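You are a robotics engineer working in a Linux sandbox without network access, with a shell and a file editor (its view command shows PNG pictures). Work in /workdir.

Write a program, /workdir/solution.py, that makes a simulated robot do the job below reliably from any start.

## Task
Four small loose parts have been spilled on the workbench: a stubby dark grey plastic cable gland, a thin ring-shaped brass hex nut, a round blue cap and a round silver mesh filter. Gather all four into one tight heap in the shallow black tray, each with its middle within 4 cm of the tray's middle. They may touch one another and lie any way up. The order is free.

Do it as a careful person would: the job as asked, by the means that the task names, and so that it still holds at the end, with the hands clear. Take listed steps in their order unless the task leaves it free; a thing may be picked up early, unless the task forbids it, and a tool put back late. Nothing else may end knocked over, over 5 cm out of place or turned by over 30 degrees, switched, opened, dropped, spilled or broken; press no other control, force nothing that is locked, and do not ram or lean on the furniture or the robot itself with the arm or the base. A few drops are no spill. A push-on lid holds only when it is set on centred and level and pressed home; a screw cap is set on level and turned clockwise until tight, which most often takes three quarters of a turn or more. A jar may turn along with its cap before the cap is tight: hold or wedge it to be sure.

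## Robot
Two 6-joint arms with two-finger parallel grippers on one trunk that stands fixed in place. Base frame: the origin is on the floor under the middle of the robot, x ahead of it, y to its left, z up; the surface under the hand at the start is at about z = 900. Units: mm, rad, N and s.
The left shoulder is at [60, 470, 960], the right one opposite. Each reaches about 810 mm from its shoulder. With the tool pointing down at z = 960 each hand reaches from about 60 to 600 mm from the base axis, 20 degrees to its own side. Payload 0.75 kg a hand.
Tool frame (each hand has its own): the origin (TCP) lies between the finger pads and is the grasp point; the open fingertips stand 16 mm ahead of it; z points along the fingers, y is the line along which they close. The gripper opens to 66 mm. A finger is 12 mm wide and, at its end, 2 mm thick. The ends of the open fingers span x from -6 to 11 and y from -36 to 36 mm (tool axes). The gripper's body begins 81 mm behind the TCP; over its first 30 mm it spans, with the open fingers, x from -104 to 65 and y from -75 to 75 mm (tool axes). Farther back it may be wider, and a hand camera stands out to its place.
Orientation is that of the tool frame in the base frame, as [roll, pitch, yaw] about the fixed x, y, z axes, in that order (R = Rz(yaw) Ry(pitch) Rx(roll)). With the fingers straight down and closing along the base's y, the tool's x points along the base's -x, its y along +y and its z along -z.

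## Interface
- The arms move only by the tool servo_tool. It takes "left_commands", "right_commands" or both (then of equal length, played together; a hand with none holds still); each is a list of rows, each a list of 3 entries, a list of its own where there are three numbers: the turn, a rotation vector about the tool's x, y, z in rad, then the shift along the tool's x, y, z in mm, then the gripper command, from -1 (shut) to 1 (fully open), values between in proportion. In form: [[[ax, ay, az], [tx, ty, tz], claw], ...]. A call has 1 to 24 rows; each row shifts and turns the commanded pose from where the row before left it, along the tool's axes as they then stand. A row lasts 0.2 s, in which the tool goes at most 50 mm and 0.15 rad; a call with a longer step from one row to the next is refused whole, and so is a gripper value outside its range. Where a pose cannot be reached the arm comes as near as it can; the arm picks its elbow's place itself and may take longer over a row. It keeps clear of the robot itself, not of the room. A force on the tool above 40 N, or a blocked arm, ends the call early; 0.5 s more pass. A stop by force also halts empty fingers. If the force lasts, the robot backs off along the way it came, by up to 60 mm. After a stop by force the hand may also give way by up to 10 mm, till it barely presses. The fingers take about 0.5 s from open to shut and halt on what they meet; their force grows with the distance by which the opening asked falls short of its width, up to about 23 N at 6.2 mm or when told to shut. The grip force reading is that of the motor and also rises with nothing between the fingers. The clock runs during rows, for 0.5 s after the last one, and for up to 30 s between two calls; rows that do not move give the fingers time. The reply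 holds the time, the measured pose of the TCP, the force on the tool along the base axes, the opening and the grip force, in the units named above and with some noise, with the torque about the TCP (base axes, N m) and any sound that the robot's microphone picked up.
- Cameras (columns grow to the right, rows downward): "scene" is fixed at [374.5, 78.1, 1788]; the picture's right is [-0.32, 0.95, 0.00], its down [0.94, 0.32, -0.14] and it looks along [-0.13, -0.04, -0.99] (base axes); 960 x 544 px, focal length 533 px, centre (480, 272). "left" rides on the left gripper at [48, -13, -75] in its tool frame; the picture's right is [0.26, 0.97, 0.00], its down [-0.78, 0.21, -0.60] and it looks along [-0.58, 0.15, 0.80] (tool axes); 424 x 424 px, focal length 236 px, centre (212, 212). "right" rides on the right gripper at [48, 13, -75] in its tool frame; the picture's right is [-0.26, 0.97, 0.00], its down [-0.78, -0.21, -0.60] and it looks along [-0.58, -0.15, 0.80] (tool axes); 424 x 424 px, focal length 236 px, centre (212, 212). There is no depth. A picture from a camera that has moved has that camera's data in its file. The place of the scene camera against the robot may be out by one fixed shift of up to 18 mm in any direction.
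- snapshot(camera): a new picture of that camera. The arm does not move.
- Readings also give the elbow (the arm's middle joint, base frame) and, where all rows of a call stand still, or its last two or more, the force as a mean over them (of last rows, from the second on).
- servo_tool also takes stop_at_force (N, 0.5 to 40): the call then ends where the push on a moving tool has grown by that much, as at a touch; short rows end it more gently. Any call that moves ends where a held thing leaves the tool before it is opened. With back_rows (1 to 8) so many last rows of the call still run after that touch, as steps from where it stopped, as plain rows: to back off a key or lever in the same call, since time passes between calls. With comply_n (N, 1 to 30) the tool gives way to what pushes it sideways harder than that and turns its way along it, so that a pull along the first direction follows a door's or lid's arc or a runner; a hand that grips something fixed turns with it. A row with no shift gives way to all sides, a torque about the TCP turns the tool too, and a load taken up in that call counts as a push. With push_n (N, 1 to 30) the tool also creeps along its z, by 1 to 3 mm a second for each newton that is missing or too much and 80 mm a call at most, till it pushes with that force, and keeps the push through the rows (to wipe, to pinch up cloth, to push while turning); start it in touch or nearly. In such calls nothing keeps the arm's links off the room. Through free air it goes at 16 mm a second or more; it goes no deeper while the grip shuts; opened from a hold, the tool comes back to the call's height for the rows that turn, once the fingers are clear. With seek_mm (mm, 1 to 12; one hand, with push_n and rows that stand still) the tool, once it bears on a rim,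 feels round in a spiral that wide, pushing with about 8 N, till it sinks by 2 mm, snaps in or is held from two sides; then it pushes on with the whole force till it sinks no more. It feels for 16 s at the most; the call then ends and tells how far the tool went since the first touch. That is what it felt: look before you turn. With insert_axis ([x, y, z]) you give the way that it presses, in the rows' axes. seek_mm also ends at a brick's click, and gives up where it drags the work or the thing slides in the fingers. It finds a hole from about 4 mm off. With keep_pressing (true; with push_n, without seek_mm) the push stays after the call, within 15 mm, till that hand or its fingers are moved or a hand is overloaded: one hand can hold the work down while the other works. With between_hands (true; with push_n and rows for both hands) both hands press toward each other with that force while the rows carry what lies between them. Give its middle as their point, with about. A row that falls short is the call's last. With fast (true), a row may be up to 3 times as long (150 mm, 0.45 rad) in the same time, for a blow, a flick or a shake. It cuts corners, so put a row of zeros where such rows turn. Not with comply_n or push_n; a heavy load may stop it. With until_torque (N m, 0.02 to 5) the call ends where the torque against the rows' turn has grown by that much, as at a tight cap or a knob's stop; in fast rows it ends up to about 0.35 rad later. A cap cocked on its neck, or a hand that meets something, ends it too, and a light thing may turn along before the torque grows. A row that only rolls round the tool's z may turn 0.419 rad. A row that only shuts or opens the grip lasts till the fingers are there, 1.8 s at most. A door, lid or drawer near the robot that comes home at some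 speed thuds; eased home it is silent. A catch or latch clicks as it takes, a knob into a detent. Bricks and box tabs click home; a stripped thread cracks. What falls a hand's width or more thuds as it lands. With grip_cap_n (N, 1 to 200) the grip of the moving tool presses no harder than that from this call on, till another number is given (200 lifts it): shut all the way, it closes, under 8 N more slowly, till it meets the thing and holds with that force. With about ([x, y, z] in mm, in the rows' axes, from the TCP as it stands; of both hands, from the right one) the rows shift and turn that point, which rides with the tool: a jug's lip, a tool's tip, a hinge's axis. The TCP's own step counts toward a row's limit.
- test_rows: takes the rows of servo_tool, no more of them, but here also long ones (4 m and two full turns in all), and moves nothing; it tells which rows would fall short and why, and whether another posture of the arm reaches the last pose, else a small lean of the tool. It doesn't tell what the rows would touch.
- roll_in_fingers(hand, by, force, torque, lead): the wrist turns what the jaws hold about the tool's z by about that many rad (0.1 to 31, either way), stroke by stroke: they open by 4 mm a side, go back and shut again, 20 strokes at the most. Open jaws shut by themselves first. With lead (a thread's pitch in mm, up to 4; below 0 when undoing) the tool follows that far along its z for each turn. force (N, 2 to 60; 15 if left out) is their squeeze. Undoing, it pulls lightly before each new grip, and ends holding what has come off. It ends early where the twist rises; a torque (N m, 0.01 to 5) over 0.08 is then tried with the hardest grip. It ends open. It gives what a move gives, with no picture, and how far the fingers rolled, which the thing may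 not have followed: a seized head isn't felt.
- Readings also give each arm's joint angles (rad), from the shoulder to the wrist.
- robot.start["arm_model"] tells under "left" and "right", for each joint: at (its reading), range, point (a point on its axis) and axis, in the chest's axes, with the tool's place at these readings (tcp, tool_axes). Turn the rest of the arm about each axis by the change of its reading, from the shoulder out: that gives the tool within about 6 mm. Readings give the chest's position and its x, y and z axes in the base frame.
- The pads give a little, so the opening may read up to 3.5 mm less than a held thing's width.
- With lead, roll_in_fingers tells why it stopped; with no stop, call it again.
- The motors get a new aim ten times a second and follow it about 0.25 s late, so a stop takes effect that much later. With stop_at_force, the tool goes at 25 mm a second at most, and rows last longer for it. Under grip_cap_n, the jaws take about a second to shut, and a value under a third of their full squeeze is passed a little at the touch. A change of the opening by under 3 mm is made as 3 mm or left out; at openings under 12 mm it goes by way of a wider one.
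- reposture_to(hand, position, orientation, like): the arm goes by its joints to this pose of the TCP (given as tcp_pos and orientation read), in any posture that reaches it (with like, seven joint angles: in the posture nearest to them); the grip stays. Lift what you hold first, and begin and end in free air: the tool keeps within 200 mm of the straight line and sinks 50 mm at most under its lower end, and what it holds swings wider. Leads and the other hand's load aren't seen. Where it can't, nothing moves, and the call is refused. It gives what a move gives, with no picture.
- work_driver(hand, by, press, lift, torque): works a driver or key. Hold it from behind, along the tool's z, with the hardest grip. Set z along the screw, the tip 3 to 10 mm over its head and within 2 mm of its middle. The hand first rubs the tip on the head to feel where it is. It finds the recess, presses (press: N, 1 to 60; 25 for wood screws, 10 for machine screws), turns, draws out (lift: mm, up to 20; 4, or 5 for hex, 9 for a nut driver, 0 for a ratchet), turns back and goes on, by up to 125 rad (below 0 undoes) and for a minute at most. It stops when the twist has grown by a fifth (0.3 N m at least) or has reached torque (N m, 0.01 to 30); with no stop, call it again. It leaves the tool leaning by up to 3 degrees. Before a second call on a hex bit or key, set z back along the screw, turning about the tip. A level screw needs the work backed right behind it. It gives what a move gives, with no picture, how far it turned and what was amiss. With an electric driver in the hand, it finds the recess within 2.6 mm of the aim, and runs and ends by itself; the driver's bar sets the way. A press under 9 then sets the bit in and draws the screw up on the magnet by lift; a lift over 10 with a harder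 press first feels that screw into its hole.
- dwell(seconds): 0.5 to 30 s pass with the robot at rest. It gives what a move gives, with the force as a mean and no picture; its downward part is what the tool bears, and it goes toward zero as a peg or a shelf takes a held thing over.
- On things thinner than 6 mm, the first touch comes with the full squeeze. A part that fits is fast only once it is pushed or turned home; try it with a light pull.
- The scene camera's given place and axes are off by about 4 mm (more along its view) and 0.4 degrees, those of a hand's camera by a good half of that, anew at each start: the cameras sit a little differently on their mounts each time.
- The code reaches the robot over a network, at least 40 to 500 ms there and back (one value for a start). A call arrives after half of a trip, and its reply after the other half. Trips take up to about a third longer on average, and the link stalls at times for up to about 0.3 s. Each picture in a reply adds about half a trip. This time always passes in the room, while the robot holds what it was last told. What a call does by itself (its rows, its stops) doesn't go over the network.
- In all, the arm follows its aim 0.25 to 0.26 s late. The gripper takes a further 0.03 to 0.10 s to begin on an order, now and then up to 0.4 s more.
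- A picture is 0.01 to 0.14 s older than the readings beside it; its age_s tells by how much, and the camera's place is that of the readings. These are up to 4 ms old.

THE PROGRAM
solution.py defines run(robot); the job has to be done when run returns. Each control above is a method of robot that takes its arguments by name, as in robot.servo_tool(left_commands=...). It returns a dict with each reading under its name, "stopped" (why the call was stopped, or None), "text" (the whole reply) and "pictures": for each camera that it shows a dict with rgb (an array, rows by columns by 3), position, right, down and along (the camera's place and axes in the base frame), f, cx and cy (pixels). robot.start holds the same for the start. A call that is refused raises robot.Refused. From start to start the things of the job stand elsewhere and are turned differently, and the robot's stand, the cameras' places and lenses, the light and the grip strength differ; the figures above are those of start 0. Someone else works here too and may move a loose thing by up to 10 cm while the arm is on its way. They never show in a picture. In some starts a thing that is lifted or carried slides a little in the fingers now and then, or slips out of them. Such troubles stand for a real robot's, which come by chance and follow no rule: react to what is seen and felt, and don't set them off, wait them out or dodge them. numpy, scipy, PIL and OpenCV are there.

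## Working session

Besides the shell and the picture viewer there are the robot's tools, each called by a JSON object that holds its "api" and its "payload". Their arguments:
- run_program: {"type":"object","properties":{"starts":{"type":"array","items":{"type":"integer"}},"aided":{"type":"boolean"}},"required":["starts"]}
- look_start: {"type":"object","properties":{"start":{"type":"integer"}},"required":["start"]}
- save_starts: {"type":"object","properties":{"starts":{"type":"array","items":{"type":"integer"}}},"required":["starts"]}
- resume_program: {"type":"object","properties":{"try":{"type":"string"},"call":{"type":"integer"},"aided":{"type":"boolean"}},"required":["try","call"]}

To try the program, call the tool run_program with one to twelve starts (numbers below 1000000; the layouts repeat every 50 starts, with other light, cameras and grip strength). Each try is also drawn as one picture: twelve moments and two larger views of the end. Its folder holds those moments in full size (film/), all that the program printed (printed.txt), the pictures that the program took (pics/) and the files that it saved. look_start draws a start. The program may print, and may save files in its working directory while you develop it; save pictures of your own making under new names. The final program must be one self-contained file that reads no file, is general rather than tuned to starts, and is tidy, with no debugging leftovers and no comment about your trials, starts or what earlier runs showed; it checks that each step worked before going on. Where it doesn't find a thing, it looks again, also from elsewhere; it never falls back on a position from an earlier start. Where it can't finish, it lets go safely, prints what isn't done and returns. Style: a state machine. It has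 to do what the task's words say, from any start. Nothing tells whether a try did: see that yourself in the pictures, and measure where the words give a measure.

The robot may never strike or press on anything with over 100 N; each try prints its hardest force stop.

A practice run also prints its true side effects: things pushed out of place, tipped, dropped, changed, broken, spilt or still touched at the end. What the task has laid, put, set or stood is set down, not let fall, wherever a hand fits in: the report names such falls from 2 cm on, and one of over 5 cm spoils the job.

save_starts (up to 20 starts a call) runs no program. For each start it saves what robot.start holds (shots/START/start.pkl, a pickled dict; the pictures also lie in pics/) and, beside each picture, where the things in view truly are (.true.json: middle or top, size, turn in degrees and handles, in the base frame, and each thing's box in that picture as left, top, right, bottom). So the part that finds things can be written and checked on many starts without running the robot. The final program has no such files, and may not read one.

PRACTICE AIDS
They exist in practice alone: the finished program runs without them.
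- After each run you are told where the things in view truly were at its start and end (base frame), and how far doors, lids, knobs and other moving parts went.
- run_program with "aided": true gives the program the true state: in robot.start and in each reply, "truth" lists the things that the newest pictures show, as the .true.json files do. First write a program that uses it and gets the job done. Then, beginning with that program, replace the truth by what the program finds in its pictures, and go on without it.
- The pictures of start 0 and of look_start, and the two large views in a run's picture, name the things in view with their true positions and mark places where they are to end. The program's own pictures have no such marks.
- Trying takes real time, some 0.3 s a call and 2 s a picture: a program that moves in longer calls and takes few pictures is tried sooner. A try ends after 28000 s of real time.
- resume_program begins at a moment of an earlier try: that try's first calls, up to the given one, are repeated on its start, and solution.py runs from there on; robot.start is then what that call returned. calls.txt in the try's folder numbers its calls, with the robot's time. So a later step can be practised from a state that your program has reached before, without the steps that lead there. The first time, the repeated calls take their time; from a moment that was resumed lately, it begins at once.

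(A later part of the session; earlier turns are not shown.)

```bash
cd /workdir && wc -l core.py dev.py && cat core.py
```

```text
 1026 core.py
   68 dev.py
 1094 total
"""Gather four loose parts into one heap in the middle of the black tray.

The scene camera finds the tray and the parts. Each arm measures its own pose error against the
tray's outline, homes in on a part with its hand camera, feels for the bench, grips, carries the
part low and sets it down by touch. Every placing is checked with the scene camera.
Lengths are in mm and angles in rad, in the base frame unless a name says otherwise.
"""
from contextlib import suppress
from dataclasses import dataclass, replace
from itertools import combinations, product

import cv2
import numpy as np
from scipy import ndimage
from scipy.optimize import least_squares
from scipy.spatial.transform import Rotation

# ---------------------------------------------------------------- the things

BENCH_Z = 900.0
WORK_AREA = ((190.0, -540.0), (690.0, 580.0))
TRAY_HALF = np.array([88.0, 70.0])
TRAY_RIM = 12.0
TRAY_FLOOR = 2.0
SLOT_RADIUS = 26.0      # the parts are set on a circle this wide round the tray's middle
HEAP_RADIUS = 35.0      # a part seen within this counts as gathered


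@dataclass(frozen=True)
class Kind:
    name: str
    colour: str
    radius: float
    width: float        # between the jaws
    height: float
    quarter: int        # its side of the heap
    rings: tuple        # outline, as (radius, height, corners)
    circles: tuple      # further edges that show from above, as (radius, height)

    @property
    def hexagonal(self):
        return self.rings[0][2] == 6


NUT = Kind("brass nut", "brass", 18.0, 31.0, 6.0, 2, ((17.7, 0, 6), (17.7, 6, 6)), ((12.5, 6),))
CAP = Kind("blue cap", "blue", 15.5, 30.5, 11.0, 1, ((15.2, 0, 24), (15.2, 11, 24)), ())
FILTER = Kind("mesh filter", "dark", 12.0, 24.0, 11.0, 3, ((12.0, 0, 24), (12.0, 3, 24)), ((7.5, 3),))
GLAND = Kind("cable gland", "dark", 11.0, 19.0, 20.0, 0, ((11.0, 0, 6), (11.0, 12, 6), (7.5, 20, 24)), ((7.5, 20), (2.7, 20)))
KINDS = (CAP, FILTER, NUT, GLAND)      # in the order in which they are gathered, the tallest last

# ---------------------------------------------------------------- the robot

JOINTS = [0, 1, 3, 4, 5, 6]
FULL_OPENING = 66.0
WRIST_TO_TCP = 200.0
MAX_STRETCH = 575.0     # shoulder to wrist, with the elbow still well bent
MAX_LEAN = np.radians(40)
FINGERTIP = 18.0        # tool z at which the fingers meet a surface
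GRIP_POINT = np.array([4.0, 0.0, 13.0])     # tool frame; goes on the part's axis
GRIP_FORCE = 14.0
GRIP_MARGINS = (16.0, 9.0)      # by how much the jaws open wider than a part; less where there is no room
RELEASE_MARGIN = 9.0
CARRY_HEIGHT = 36.0
TRAVEL_Z = 1090.0
MAX_TRIES = 8           # for each part
MAX_TROUBLES = 24
MAX_SEARCHES = 3
UP = np.array([0.0, 0.0, 1.0])


def turn(vector):
    return Rotation.from_rotvec(vector).as_matrix()


def turn_of(matrix):
    return Rotation.from_matrix(matrix).as_rotvec()


def unit(angle):
    return np.stack([np.cos(angle), np.sin(angle)], axis=-1)


def bearing(vector):
    return np.arctan2(vector[1], vector[0])


def hand_axes(heading, lean):
    """Fingers down, leant towards the heading, and closing level and square to it."""
    return turn(UP * heading) @ turn([0.0, -lean, 0.0]) @ np.diag([-1.0, 1.0, -1.0])


def fingertips(opening):
    return np.array([[x, side * opening / 2, FINGERTIP] for x in (-1.0, 9.0) for side in (-1, 1)])


def finger_ends(opening):
    """Tool-frame points round the last 20 mm of both fingers."""
    return np.array([[x, side * (opening / 2 + out), z]
                     for z, xs, thick in ((16, (-1, 4, 9), 2.5), (6, (-5, 3, 11), 5.5), (-4, (-8, 3, 13), 8.5))
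                     for x in xs for out in (0.0, thick) for side in (-1, 1)], float)


def tcp_for(xy, z, axes, opening):
    """The TCP that puts the grip point over xy and the lowest fingertip at height z."""
    return np.r_[xy - (axes @ GRIP_POINT)[:2], z - (fingertips(opening) @ axes[2]).min()]


# ---------------------------------------------------------------- pictures

def camera_pose(picture):
    axes = np.array([picture["right"], picture["down"], picture["along"]], float).T
    return np.array(picture["position"], float), Rotation.from_matrix(axes).as_matrix()


def disc(radius):
    size = 2 * int(round(radius)) + 1
    return cv2.getStructuringElement(cv2.MORPH_ELLIPSE, (size, size))


def grown(mask, radius):
    return cv2.dilate(mask.astype(np.uint8), disc(radius)) > 0


class View:
    """A picture, balanced so that the bench is white, and the camera's pose."""

    def __init__(self, picture, pose=None):
        rgb = np.asarray(picture["rgb"], np.float32)[..., :3]
        soft = cv2.blur(rgb, (5, 5))
        low = soft.min(axis=2)
        white = np.median(soft[low >= 0.8 * np.percentile(low, 98)], axis=0)
        self.colour = rgb / np.maximum(white, 1.0)
        self.light = self.colour[..., 1]
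        self.hidden = np.zeros(low.shape, bool)
        self.focal = float(picture["f"])
        self.middle = np.array([picture["cx"], picture["cy"]], float) - 0.5
        self.pose = pose or camera_pose(picture)

    def project(self, points, pose=None):
        position, axes = pose or self.pose
        local = (points - position) @ axes
        return local[..., :2] / np.maximum(local[..., 2:], 1.0) * self.focal + self.middle

    def find_edges(self, points, tangents, inside, pose, reach):
        """Near each point of a dark thing's outline, find the true step from dark to light.

        Returns a function of the camera's pose that gives the misses in pixels, and which points count.
        """
        at = self.project(points, pose)
        along = self.project(points + tangents, pose) - at
        normal = along[:, ::-1] * [1, -1] / (np.linalg.norm(along, axis=1, keepdims=True) + 1e-9)
        normal *= np.sign(((at - self.project(points + inside, pose)) * normal).sum(axis=1, keepdims=True))
        steps = np.arange(-reach - 4, reach + 4.1, 0.5)
        path = at[:, None] + normal[:, None] * steps[None, :, None]
        profile = ndimage.map_coordinates(np.where(self.hidden, np.nan, self.light),
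                                          [path[..., 1], path[..., 0]], order=1, cval=np.nan)
        windows = np.lib.stride_tricks.sliding_window_view(profile, 13, axis=1)
        dark, light = windows[..., :3].mean(axis=2), windows[..., -3:].mean(axis=2)
        rise = np.nan_to_num((windows[..., 9] - windows[..., 3]) * (dark < 0.42) + 0 * windows.sum(axis=2))
        best = np.argmax(rise / np.nan_to_num(dark + 0.05, nan=1) * np.exp(-0.2 * (steps[6:-6] / reach) ** 2), axis=1)
        row = np.arange(len(points))
        dark, light, window = dark[row, best], light[row, best], windows[row, best]
        found = (rise[row, best] > 0.08) & (light - dark > 0.16)
        share = (light[found, None] - window[found]) / (light - dark)[found, None]
        offset = steps[best[found]] - 0.25 + 0.5 * np.clip(share, 0, 1).sum(axis=1)
        edge = at[found] + normal[found] * offset[:, None]
        return lambda p, pts=points: ((self.project(pts[found], p) - edge) * normal[found]).sum(axis=1), found


class Plan:
    """What a view shows, laid flat on a level plane. Rows run along x and columns along y."""

    def __init__(self, view, low, high, step, z=BENCH_Z):
        self.view, self.low, self.step, self.z = view, np.array(low, float), step, z
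        self.xy = np.stack(np.meshgrid(*[np.arange(a, b, step) for a, b in zip(low, high)], indexing="ij"), -1)
        pixels = view.project(np.dstack([self.xy, np.full(self.xy.shape[:2], z)])).astype(np.float32)
        self.colour = cv2.remap(view.colour, pixels, None, cv2.INTER_LINEAR)
        self.seen = cv2.remap((~view.hidden).astype(np.float32), pixels, None, cv2.INTER_LINEAR) > 0.99
        red, green, blue = np.moveaxis(self.colour, 2, 0)
        self.grey = self.colour.mean(axis=2)
        spread = np.ptp(self.colour, axis=2)
        masks = {
            "white": (self.grey > 0.6) & (spread < 0.14),
            "dark": (self.grey < 0.5) & (spread < 0.11),
            "blue": (blue - red > 0.25) & (blue - green > 0.17),
            "brass": (red - blue > 0.17) & (green - blue > 0.06) & (red > green),
            "mat": (green - red > 0.08) & (abs(blue - green) < 0.1),
        }
        self.mask = {name: mask & self.seen for name, mask in masks.items()}

    def sample(self, image, xy):
        index = np.moveaxis((xy - self.low) / self.step, -1, 0)
        return ndimage.map_coordinates(image, index, order=1, mode="nearest")

    def polygon(self, points):
        """The mask that a convex body with these corners covers from the camera."""
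        flat = (on_plane(points, self.view.pose[0], self.z) - self.low) / self.step
        mask = np.zeros(self.seen.shape, np.uint8)
        cv2.fillConvexPoly(mask, cv2.convexHull(np.round(flat[:, ::-1]).astype(np.int32)), 1)
        return mask > 0


def on_plane(points, eye, z):
    return eye[:2] + (points[..., :2] - eye[:2]) * (eye[2] - z) / (eye[2] - points[..., 2:])


# ---------------------------------------------------------------- the tray

@dataclass
class Tray:
    xy: np.ndarray
    yaw: float

    def outside(self, xy):
        """How far points lie beyond the rim; below zero inside."""
        local = np.abs((xy - self.xy) @ unit(np.array([self.yaw, self.yaw + np.pi / 2])).T) - TRAY_HALF
        return np.linalg.norm(np.maximum(local, 0), axis=-1) + np.minimum(local.max(axis=-1), 0)

    def corners(self, margin=0.0):
        axes = unit(np.array([self.yaw, self.yaw + np.pi / 2]))
        return np.array([np.r_[self.xy + ((TRAY_HALF + margin) * [a, b]) @ axes, BENCH_Z + z]
                         for a in (-1, 1) for b in (-1, 1) for z in (0, TRAY_RIM)])

    def outline(self, eye):
        """Points, tangents and inward directions of the four edges that bound it as seen from eye."""
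        points, tangents, inward = [], [], []
        for side in range(4):
            out = np.r_[unit(self.yaw + side * np.pi / 2), 0.0]
            along = np.cross(UP, out)
            middle = np.r_[self.xy, BENCH_Z] + out * TRAY_HALF[side % 2]
            if (eye - middle) @ out < 0:
                middle[2] += TRAY_RIM
            for t in np.linspace(-1, 1, 20) * (TRAY_HALF[1 - side % 2] - 10):
                points.append(middle + t * along)
                tangents.append(along)
                inward.append(-out)
        return np.array(points), np.array(tangents), np.array(inward)


def spot_tray(view):
    """Roughly where a dark rectangle of the tray's size lies on a lighter ground, or None."""
    plan = Plan(view, np.array(WORK_AREA[0]) - 60, np.array(WORK_AREA[1]) + 60, 4.0, BENCH_Z + TRAY_RIM / 2)
    dark = plan.mask["dark"] & ~plan.mask["mat"]

    def share(mask, window):
        return cv2.filter2D(mask.astype(np.float32), -1, window / window.sum(), borderType=cv2.BORDER_CONSTANT)
    grid = np.stack(np.mgrid[-36:37, -36:37], -1) * plan.step
    best, best_score = None, 0.55
    for yaw in np.radians(np.arange(0, 180, 4)):
        beyond = Tray(np.zeros(2), yaw).outside(grid)
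        inner, band = beyond < -3, (beyond > 3) & (beyond < 22)
        score = share(dark, inner) * (share(plan.seen & ~dark, band) / np.maximum(share(plan.seen, band), 0.6)) ** 2
        peak = np.unravel_index(score.argmax(), score.shape)
        if score[peak] > best_score:
            best, best_score = Tray(plan.xy[peak].copy(), yaw), score[peak]
    return best


def outline_holds(misses, found, tolerance):
    """Whether at least three of the tray's edges were found where the fit puts them."""
    good = found.copy()
    good[found] = np.abs(misses) < tolerance
    return np.sort(good.reshape(4, -1).sum(axis=1))[1] >= 8 and good.mean() > 0.5


def find_tray(view):
    tray = spot_tray(view)
    if tray is None:
        return None
    for reach in (7, 4, 2):
        points, tangents, inward = tray.outline(view.pose[0])
        misses, found = view.find_edges(points, tangents, inward, view.pose, reach)
        middle = np.r_[tray.xy, BENCH_Z]

        def cost(v):
            moved = (points - middle) @ turn(UP * v[2] / 100).T - inward * v[3] + middle + np.r_[v[:2], 0]
            return np.r_[misses(view.pose, moved), v * 0.05]
        fit = least_squares(cost, np.zeros(4), loss="cauchy", f_scale=reach / 4)
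        tray = Tray(tray.xy + fit.x[:2], tray.yaw + fit.x[2] / 100)
    return tray if outline_holds(fit.fun[:-4], found, 1.5) else None


# ---------------------------------------------------------------- the parts

@dataclass
class Part:
    kind: Kind
    xy: np.ndarray
    z: float            # of what it lies on
    corner: float       # bearing of a corner, if it has six
    doubt: float        # about 1 for a clear sighting


def body_points(kind, corner):
    return np.vstack([np.c_[radius * unit(corner + np.arange(n) * 2 * np.pi / n), np.full(n, z)]
                      for radius, z, n in kind.rings])


def fit_outline(kind, blob, eye, z):
    """Place the kind's body so that its outline matches the blob's: xy, corner bearing and misfit."""
    directions = unit(np.arange(36) * np.pi / 18)
    extent = (blob @ directions.T).max(axis=0)
    design = np.c_[directions, np.ones(36)]
    best = None
    for corner in np.radians(np.arange(0, 60, 4) if kind.hexagonal else [0]):
        body, xy, weight = body_points(kind, corner), blob.mean(axis=0), np.ones(36)
        for _ in range(4):
            gap = extent - (on_plane(body + np.r_[xy, z], eye, z) @ directions.T).max(axis=0)
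            step = np.linalg.lstsq(design * weight[:, None], gap * weight, rcond=None)[0]
            rest = gap - design @ step
            xy, weight = xy + step[:2], 1 / np.sqrt(1 + (rest / 1.5) ** 2)
        shape = np.sqrt(np.mean(rest ** 2))
        if best is None or shape < best[0]:
            best = shape, xy, corner, step[2]
    shape, xy, corner, swell = best
    return xy, corner, shape + 0.7 * abs(swell)


def blobs(plan, mask, core):
    """Part-sized solid patches of a mask, split where they meet at a neck narrower than twice core."""
    solid = cv2.morphologyEx(mask.astype(np.uint8), cv2.MORPH_CLOSE, disc(1.5 / plan.step))
    for contour in cv2.findContours(solid, cv2.RETR_LIST, cv2.CHAIN_APPROX_SIMPLE)[0]:
        if cv2.minEnclosingCircle(contour)[1] * plan.step < 26:
            cv2.fillConvexPoly(solid, cv2.convexHull(contour), 1)
    labels, _ = ndimage.label(cv2.erode(solid, disc(core / plan.step)))
    pad = int((core + 14) / plan.step)
    for index, box in enumerate(ndimage.find_objects(labels), 1):
        if max(s.stop - s.start for s in box) * plan.step < 60:
            box = tuple(slice(max(s.start - pad, 0), s.stop + pad) for s in box)
            yield box, grown(labels[box] == index, (core + 3) / plan.step) & (solid[box] > 0)


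def find_loose(plan, kind, tray):
    """Everything outside the tray that looks like this kind, likeliest first."""
    mask = plan.mask[kind.colour]
    if kind.colour == "dark":
        mask = mask & ~plan.polygon(tray.corners(2.5))
< truncated lines 342-717 >
...elf.mount_axes))
            outline = np.array([near + 8 * (back - near), near, far, far + 8 * (inner - far)])
            cv2.fillConvexPoly(hidden, np.round(outline).astype(np.int32), 1)
        view.hidden = grown(hidden, 3)
        view.pose = self.camera(*self.pose())
        return view

    # ---- calibration

    def forget_calibration(self):
        self.error = np.zeros(9)
        self.spread = np.diag(np.r_[np.radians([1.5, 1.2, 1.2, 3.0, 2.0, 3.0]), 12.0, 12.0, 6.0] ** 2)
        self.calibrated = False

    def viewpoints(self, xy):
        """Up to two reachable poses, unlike each other, from which the camera sees xy clear of the fingers."""
        ray = self.mount_axes @ np.array([0.0, -0.4, 0.92])
        poses = []
        for lean in np.radians(np.arange(12, 56, 2)):
            if poses and lean < poses[0][2] + np.radians(10):
                continue
            tool = hand_axes(self.heading_to(xy) + np.radians(-12 if poses else 18) * self.mirror, lean)
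            tcp = np.r_[xy, BENCH_Z] - tool @ (ray * 290 + self.mount)
            if self.stretch(tcp, tool) < MAX_STRETCH:
                poses.append((tcp, tool, lean))
        return [pose[:2] for pose in poses[:2]]

    def calibrate_on(self, tray):
        """Correct the pose error from one look at the tray; whether the look was good."""
        view = self.look()
        apparent = spot_tray(view)
        if apparent is None or np.linalg.norm(apparent.xy - tray.xy) > 55:
            return False
        tcp, tool = self.pose()
        effect = np.hstack([self.forward(self.q + self.error[:6])[2], np.eye(6, 3)])
        spread = effect @ self.spread @ effect.T + np.diag(np.r_[[0.7] * 3, [0.004] * 3] ** 2)
        prior = np.linalg.cholesky(np.linalg.inv(spread)).T

        def camera(change):
            return self.camera(tcp + change[:3], turn(change[3:]) @ tool)
        change = np.r_[tray.xy - apparent.xy, np.zeros(4)]
        for reach in (24, 12, 6, 3, 3):
            misses, found = view.find_edges(*tray.outline(camera(change)[0]), camera(change), reach)
            fit = least_squares(lambda c: np.r_[2 * misses(camera(c)), prior @ c], change,
                                loss="soft_l1", f_scale=reach / 3, x_scale=[1, 1, 1, 0.01, 0.01, 0.01])
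            change = fit.x
        if not outline_holds(fit.fun[:-6], found, 3.0):
            return False
        gain = self.spread @ effect.T @ np.linalg.inv(spread)
        self.error = self.error + gain @ change
        self.spread = self.spread - gain @ (spread - np.linalg.inv(fit.jac.T @ fit.jac)) @ gain.T
        return True

    def calibrate(self, tray):
        self.forget_calibration()
        self.rise(BENCH_Z + 45)
        self.opening = FULL_OPENING
        for viewpoint in self.viewpoints(tray.xy):
            self.travel(*viewpoint)
            self.calibrated |= self.calibrate_on(tray)
        if not self.calibrated:
            raise Trouble(f"the {self.side} hand does not see the tray where it was")

    # ---- choosing a way to hold the hand

    def best_hand(self, xy, opening, room, kind, corner=None):
        """The cost and tool axes of the best reachable way to have the jaws round a part at xy."""
        options, ends = [(np.inf, None)], finger_ends(opening)
        for swing in np.radians(np.arange(-90, 91, 5)):
            heading = self.heading_to(xy) + swing
            lean = self.lean_needed(xy, heading)
            if lean <= MAX_LEAN:
                tool = hand_axes(heading, lean)
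                gap = room.at((tcp_for(xy, 0.0, tool, opening) + ends @ tool.T)[:, :2], kind).min()
                cost = 2 * abs(swing) + 12 * lean + 1.5 * max(0.0, 4 - gap) + 0.1 * max(0.0, 20 - gap)
                if corner is not None:
                    cost += 12 * abs((heading - corner + np.pi / 6) % (np.pi / 3) - np.pi / 6)
                options.append((cost, tool))
        return min(options, key=lambda option: option[0])


# ---------------------------------------------------------------- the job

class Job:
    """The state machine. Each state is a method that returns the next one, or None at the end.

    survey -> choose -> (calibrate) -> approach -> straddle -> grasp -> carry -> set_down -> survey
    choose -> search, when a part is not seen;  choose -> finish;  any trouble -> recover -> survey
    """

    def __init__(self, robot):
        self.robot = robot
        self.arms = [Arm(robot, "right"), Arm(robot, "left")]
        self.tray = self.room = None
        self.parts, self.decoys = {}, None
        self.tries = dict.fromkeys(KINDS, 0)
        self.failures = dict.fromkeys(product(KINDS, self.arms), 0)
        self.searches = self.troubles = 0
        self.arm = self.part = self.grip = self.goal = None
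        self.felt = 0.0     # how much higher than expected the hand met the surface

    def run(self):
        state = self.survey
        while state:
            try:
                state = state()
            except (Trouble, self.robot.Refused) as trouble:
                print("Trouble:", trouble)
                self.troubles += 1
                state = self.recover

    # ---- states

    def survey(self):
        """With the hands out of the way, see where everything is."""
        self.part = None
        for arm in self.arms:
            arm.park()
        for _ in range(2):
            view = View(self.robot.snapshot(camera="scene")["pictures"]["scene"])
            tray = find_tray(view)
            if tray:
                break
        self.tray = tray or spot_tray(view) or self.tray
        if self.tray is None:
            return self.search if self.searches < MAX_SEARCHES else self.finish
        plan = Plan(view, *WORK_AREA, 1.0)
        self.parts, unclaimed = find_parts(plan, self.tray, self.decoys or [])
        if self.decoys is None and sum(part.doubt < 3 for part in self.parts.values()) == len(KINDS):
            self.decoys = unclaimed
        self.room = Room(plan, self.tray, self.parts)
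        return self.choose

    def choose(self):
        """Take the next part, the arm for it and the place where it goes."""
        waiting = [part for kind, part in self.parts.items()
                   if not self.gathered(kind) and self.tries[kind] < MAX_TRIES]
        if not waiting:
            return self.search if len(self.parts) < len(KINDS) and self.searches < MAX_SEARCHES else self.finish
        part = self.part = min(waiting, key=lambda p: (self.tries[p.kind] // 2, KINDS.index(p.kind)))
        self.tries[part.kind] += 1
        slot = self.slot(part.kind)
        able = [arm for arm in self.arms if arm.lean_needed(part.xy) <= MAX_LEAN]
        if not able:
            self.tries[part.kind] = MAX_TRIES
            return self.choose
        self.arm = min(able, key=lambda arm: 2.5 * arm.lean_needed(part.xy) + arm.lean_needed(slot)
                       + (arm.lean_needed(slot) > MAX_LEAN) + 0.8 * self.failures[part.kind, arm])
        self.goal = self.heap_place(slot) if self.arm.lean_needed(slot) <= MAX_LEAN else self.relay_place()
        return self.approach if self.arm.calibrated else self.calibrate

    def calibrate(self):
        self.arm.calibrate(self.tray)
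        return self.approach

    def approach(self):
        """Hover over the part, look, and bring the open jaws down to just above it."""
        arm, spotted = self.arm, self.part
        tool, opening = self.best_grip(spotted.xy, None)
        arm.opening, self.felt = FULL_OPENING, 0.0
        arm.travel(tcp_for(spotted.xy, spotted.z, tool, opening) - 75 * tool[:, 2], tool)
        self.sight(18)
        self.grip, arm.opening = self.best_grip(spotted.xy, self.part.corner if spotted.kind.hexagonal else None)
        tcp = tcp_for(self.part.xy, spotted.z + 30, self.grip, arm.opening)
        arm.move((tcp - 25 * self.grip[:, 2], self.grip))
        arm.settle(tcp, self.grip)
        self.sight(7)
        return self.straddle

    def straddle(self):
        """Feel for the surface with a finger on each side of the part, and see that it lies between them."""
        arm, tool = self.arm, self.grip
        for _ in range(3):
            tcp = tcp_for(self.part.xy, self.part.z, tool, arm.opening)
            if np.linalg.norm((arm.pose()[0] - tcp)[:2]) > 2.5:
                arm.settle(tcp + UP * 30, tool, step=8.0)
            arm.settle(tcp + UP * 10, tool, step=8.0, tolerance=2.0)
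            self.felt = arm.touch_down(tcp, tool)
            if self.felt > 8:
                raise Trouble(f"a finger stands on something beside the {self.part.kind.name}")
            self.sight(9)
            at, axes = arm.pose()
            miss = np.r_[self.part.xy - (at + axes @ GRIP_POINT)[:2], 0.0] @ axes
            if abs(miss[0]) < 2.5 and abs(miss[1]) < 5:
                return self.grasp
            arm.rise(self.part.z + 30)
        raise Trouble(f"the jaws do not get round the {self.part.kind.name}")

    def grasp(self):
        self.arm.set_grip(0.0, grip_cap_n=GRIP_FORCE)
        self.check_hold()
        self.arm.rise(self.part.z + self.felt + CARRY_HEIGHT)
        self.check_hold()
        return self.carry

    def carry(self):
        place, tool = self.goal
        self.arm.settle(tcp_for(place[:2], BENCH_Z + self.felt + CARRY_HEIGHT, tool, self.arm.width), tool, step=20.0)
        self.check_hold()
        return self.set_down

    def set_down(self):
        arm, (place, tool) = self.arm, self.goal
        tcp = tcp_for(place[:2], place[2] + self.felt, tool, arm.width)
        arm.settle(tcp + UP * 12, tool, step=8.0, tolerance=2.0)
        arm.touch_down(tcp, tool, enough=1.0)
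        arm.set_grip(arm.width + RELEASE_MARGIN)
        return self.survey

    def search(self):
        """Look with the hand cameras for what the scene camera does not show."""
        self.searches += 1
        for arm in self.arms:
            if self.tray and not arm.calibrated:
                arm.calibrate(self.tray)
            places = [np.array([420.0, y * -arm.mirror]) for y in (60, 220, 380)]
            for xy in ([self.tray.xy] if self.tray else []) + places:
                for viewpoint in arm.viewpoints(xy):
                    arm.travel(*viewpoint)
                    view = arm.look()
                    if self.tray is None:
                        self.tray = spot_tray(view)
                        if self.tray:
                            return self.survey
                        continue
                    seen, _ = find_parts(Plan(view, xy - 170, xy + 170, 1.0), self.tray, self.decoys or [])
                    new = {kind: part for kind, part in seen.items() if kind not in self.parts and part.doubt < 3
                           and all(np.linalg.norm(part.xy - old.xy) > 10 for old in self.parts.values())}
                    if new:
                        self.parts.update(new)
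                        arm.park()
                        return self.choose
            arm.park()
        return self.survey

    def recover(self):
        """Let go safely, trust the arm's calibration no more, and start again from a fresh look."""
        if self.part:
            self.failures[self.part.kind, self.arm] += 1
        for arm in self.arms:
            if arm.opening == 0:
                with suppress(Trouble, self.robot.Refused):
                    if arm.width > 8:
                        tcp, tool = arm.pose()
                        arm.touch_down(tcp - UP * (arm.tip_z() - BENCH_Z), tool)
                with suppress(Trouble, self.robot.Refused):
                    arm.set_grip(arm.width + RELEASE_MARGIN)
            elif arm is self.arm:
                arm.calibrated = False
        return self.survey if self.troubles < MAX_TROUBLES else self.finish

    def finish(self):
        for arm in self.arms:
            with suppress(Trouble, self.robot.Refused):
                arm.park()
        left_over = [kind.name for kind in KINDS if not self.gathered(kind)]
        print("Not in the heap: " + ", ".join(left_over) if left_over else "All four parts are in the heap.")

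    # ---- checks

    def gathered(self, kind):
        return kind in self.parts and np.linalg.norm(self.parts[kind].xy - self.tray.xy) <= HEAP_RADIUS

    def sight(self, reach):
        """Find the part again with the hand camera, within reach of where it was last seen."""
        part = self.part
        seen, clarity = match_edges(self.arm.look(), replace(part, z=part.z + self.felt), reach)
        if clarity < 0.17 or np.abs(seen.xy - part.xy).max() > reach:
            raise Trouble(f"the {part.kind.name} is not where it was seen")
        self.part = replace(seen, z=part.z)

    def check_hold(self):
        if not 8 < self.arm.width < 2 * self.part.kind.radius + 5:
            raise Trouble(f"the {self.part.kind.name} is not in the jaws")

    # ---- plans

    def best_grip(self, xy, corner):
        """The tool axes and the opening with which to go round the part."""
        kind, options = self.part.kind, []
        for margin in GRIP_MARGINS:
            cost, tool = self.arm.best_hand(xy, kind.width + margin, self.room, kind, corner)
            options.append((cost - 0.4 * margin, tool, kind.width + margin))
        return min(options, key=lambda option: option[0])[1:]

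    def slot(self, kind):
        """The kind's own place in the heap, turned so that its arm can fill it with the jaws closing radially."""
        right, left = (arm.heading_to(self.tray.xy) for arm in self.arms)
        return self.tray.xy + SLOT_RADIUS * unit((right + left + np.pi / 2) / 2 + kind.quarter * np.pi / 2)

    def heap_place(self, slot):
        """The slot, or the best place in the heap that the other parts leave free; and the tool axes for it."""
        kind, options = self.part.kind, []
        ring = self.tray.xy + SLOT_RADIUS * unit(bearing(slot - self.tray.xy) + np.arange(24) * np.pi / 12)
        for xy in [*ring, self.tray.xy]:
            cost, tool = self.arm.best_hand(xy, kind.width + RELEASE_MARGIN, self.room, kind)
            cost += 3 * max(0.0, kind.radius + 2 - self.room.at(xy[None], kind)[0]) + 0.4 * np.linalg.norm(xy - slot)
            options.append((cost, np.r_[xy, BENCH_Z + TRAY_FLOOR], tool))
        return min(options, key=lambda option: option[0])[1:]

    def relay_place(self):
        """A free place on the bench that both arms reach; and the tool axes for it."""
        kind, plan = self.part.kind, self.room.plan
        xy = plan.xy[::8, ::8][plan.mask["white"][::8, ::8]]
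        far = np.max([np.linalg.norm(xy - arm.shoulder[:2], axis=1) for arm in self.arms], axis=0)
        xy = xy[np.argmin(far + 4 * np.maximum(0, 60 - self.room.at(xy, kind)))]
        tool = self.arm.best_hand(xy, kind.width + RELEASE_MARGIN, self.room, kind)[1]
        if tool is None:
            raise Trouble("there is no free place that both arms reach")
        return np.r_[xy, BENCH_Z], tool


def run(robot):
    Job(robot).run()
```

```bash
cd /workdir && cat dev.py mk.sh && ls && ls runs
```

```text
# ======== practice logging only ========
import pickle as _pk
_LOG=[]
_N={'brass nut':'brass back nut','blue cap':'thread cap','mesh filter':'mesh filter','cable gland':'cable gland'}
_out=[]
def _p(*a): _out.append(' '.join(str(x) for x in a))
def _r(x,n=1): return np.round(np.asarray(x,float),n).tolist()
class _Spy:
    def __init__(s,r): s._r=r; s.start=r.start; s.Refused=r.Refused; s.n=0; s.clock=0; s.truth={}; s.last=None
    def _t(s,r):
        for x in r.get('truth') or []:
            if 'centre' in x: s.truth[x['name']]=x
            elif 'top' in x: s.truth[x['name']]=dict(x,centre=x['top'])
    def servo_tool(s,**k):
        s.n+=1; r=s._r.servo_tool(**k); s.clock=r['clock']; s.last=r; return r
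    def snapshot(s,**k):
        s.n+=1; r=s._r.snapshot(**k); s._t(r); s.pic=r['pictures'][k['camera']]
        if k['camera']=='scene': _LOG.append(dict(n=s.n,cam='scene',pic=s.pic,truth=dict(s.truth)))
        return r
def _wrap(cls,name,post):
    f=getattr(cls,name)
    def g(self,*a,**k):
        try: res=f(self,*a,**k)
        except Exception as e:
            post(self,a,e); raise
        post(self,a,res); return res
    g.__name__=name; setattr(cls,name,g)
def _mv(arm,a,res):
    t,R=arm.pose(); r=arm.robot.last
    _p('   mv',arm.robot.n,arm.side[0],'goal',_r(a[-1][0]),'miss',_r(t-a[-1][0]),'rot',_r(np.degrees(turn_of(R@a[-1][1].T))),'tip %.1f w %.1f'%(arm.tip_z(),arm.width),'F',r[arm.side+'_ft_force'],res or '')
_wrap(Arm,'move',_mv)
_wrap(Arm,'ease_off',lambda arm,a,res:_p('   ease tip %.1f'%arm.tip_z()))
_wrap(Arm,'set_grip',lambda arm,a,res:_p('  grip',a,'w',arm.width,arm.robot.last[arm.side+'_finger_force'],'tip %.1f'%arm.tip_z()))
_wrap(Arm,'touch_down',lambda arm,a,res:_p('  touch',res if isinstance(res,Exception) else _r(res),'tip %.1f'%arm.tip_z()))
_wrap(Arm,'calibrate_on',lambda arm,a,res:_p('  calib',arm.robot.n,arm.side,res,_r(np.degrees(arm.error[:6])),_r(arm.error[6:]),'mount',_r(arm.mount-arm.stated_mount)))
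def _lk(arm,a,v):
    if not isinstance(v,Exception): _LOG.append(dict(n=arm.robot.n,cam=arm.side,pic=arm.robot.pic,pose=v.pose,hidden=v.hidden,hand=arm.pose(),width=arm.width,truth=dict(arm.robot.truth),tray=_J[0].tray.__dict__.copy() if _J[0].tray else None,kind=_J[0].part.kind.name if _J[0].part else None,xy=_J[0].part.xy if _J[0].part else None,tip=arm.tip_z()))
_wrap(Arm,'look',_lk)
_C=[0]
_me=match_edges
def match_edges(*a):
    r=_me(*a); _C[0]=r[1]; return r
def _sg(j,a,res):
    at,tool=j.arm.pose()
    _p('  sight',j.robot.n,'z %.1f'%(j.part.z+j.felt),_r(j.part.xy),'corner %.0f clarity %.2f'%(np.degrees(j.part.corner),_C[0]),'off',_r(np.r_[j.part.xy-(at+tool@GRIP_POINT)[:2],0]@tool)[:2],res or '')
_wrap(Job,'sight',_sg)
def _st(name):
    def post(j,a,res):
        x=''
        if name=='survey' and j.tray is not None:
            x='tray %s '%_r(j.tray.xy,0)+' '.join('%s%s/%.0f:%.1f'%(k.name.split()[1],_r(p.xy-j.tray.xy,0),np.linalg.norm(p.xy-j.tray.xy),p.doubt) for k,p in j.parts.items())
            T=j.robot.truth
            if 'antistatic tray' in T: x+=' ERR '+' '.join(str(_r(p.xy-j.tray.xy-np.array(T[_N[k.name]]['centre'][:2])+T['antistatic tray']['centre'][:2],0)) for k,p in j.parts.items() if _N[k.name] in T)
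        if name=='choose' and getattr(res,'__name__','') in('approach','calibrate'):
            x='%s %s pick lean %.0f goal %s lean %.0f'%(j.part.kind.name,j.arm.side,np.degrees(j.arm.lean_needed(j.part.xy)),_r(j.goal[0][:2]-j.tray.xy,0),np.degrees(np.arccos(min(1,-j.goal[1][2,2]))))
        _p(name.upper(),j.robot.n,'t%.0f'%j.robot.clock,x,'!! %s'%res if isinstance(res,Exception) else '')
    _wrap(Job,name,post)
for _n in ('survey','choose','calibrate','approach','straddle','grasp','carry','set_down','recover','search','finish'):
    if hasattr(Job,_n): _st(_n)
_J=[None]
def run(robot):
    try:
        _J[0]=Job(_Spy(robot)); _J[0].run()
    finally:
        open('dev.txt','w').write('\n'.join(_out)+'\n')
        _pk.dump(_LOG,open('log.pkl','wb'))
#!/bin/sh
cat /workdir/core.py /workdir/dev.py > /workdir/solution.py
core.py
core_v1.py
dev.py
edgefit.py
fitcam.py
fitfinger.py
fitj.py
kin.py
mk.sh
mont.py
ov.py
pics
probe_head.py
runs
shots
solution.py
start0
t_cal.py
t_match.py
t_ov.py
t_plan.py
t_scene.py
t_tray.py
003_start0
004_start0
004_start1
005_start12
005_start2
005_start3
006_start0
006_start1
007_start11
007_start17
007_start2
007_start3
007_start4
007_start5
007_start6
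007_start7
```

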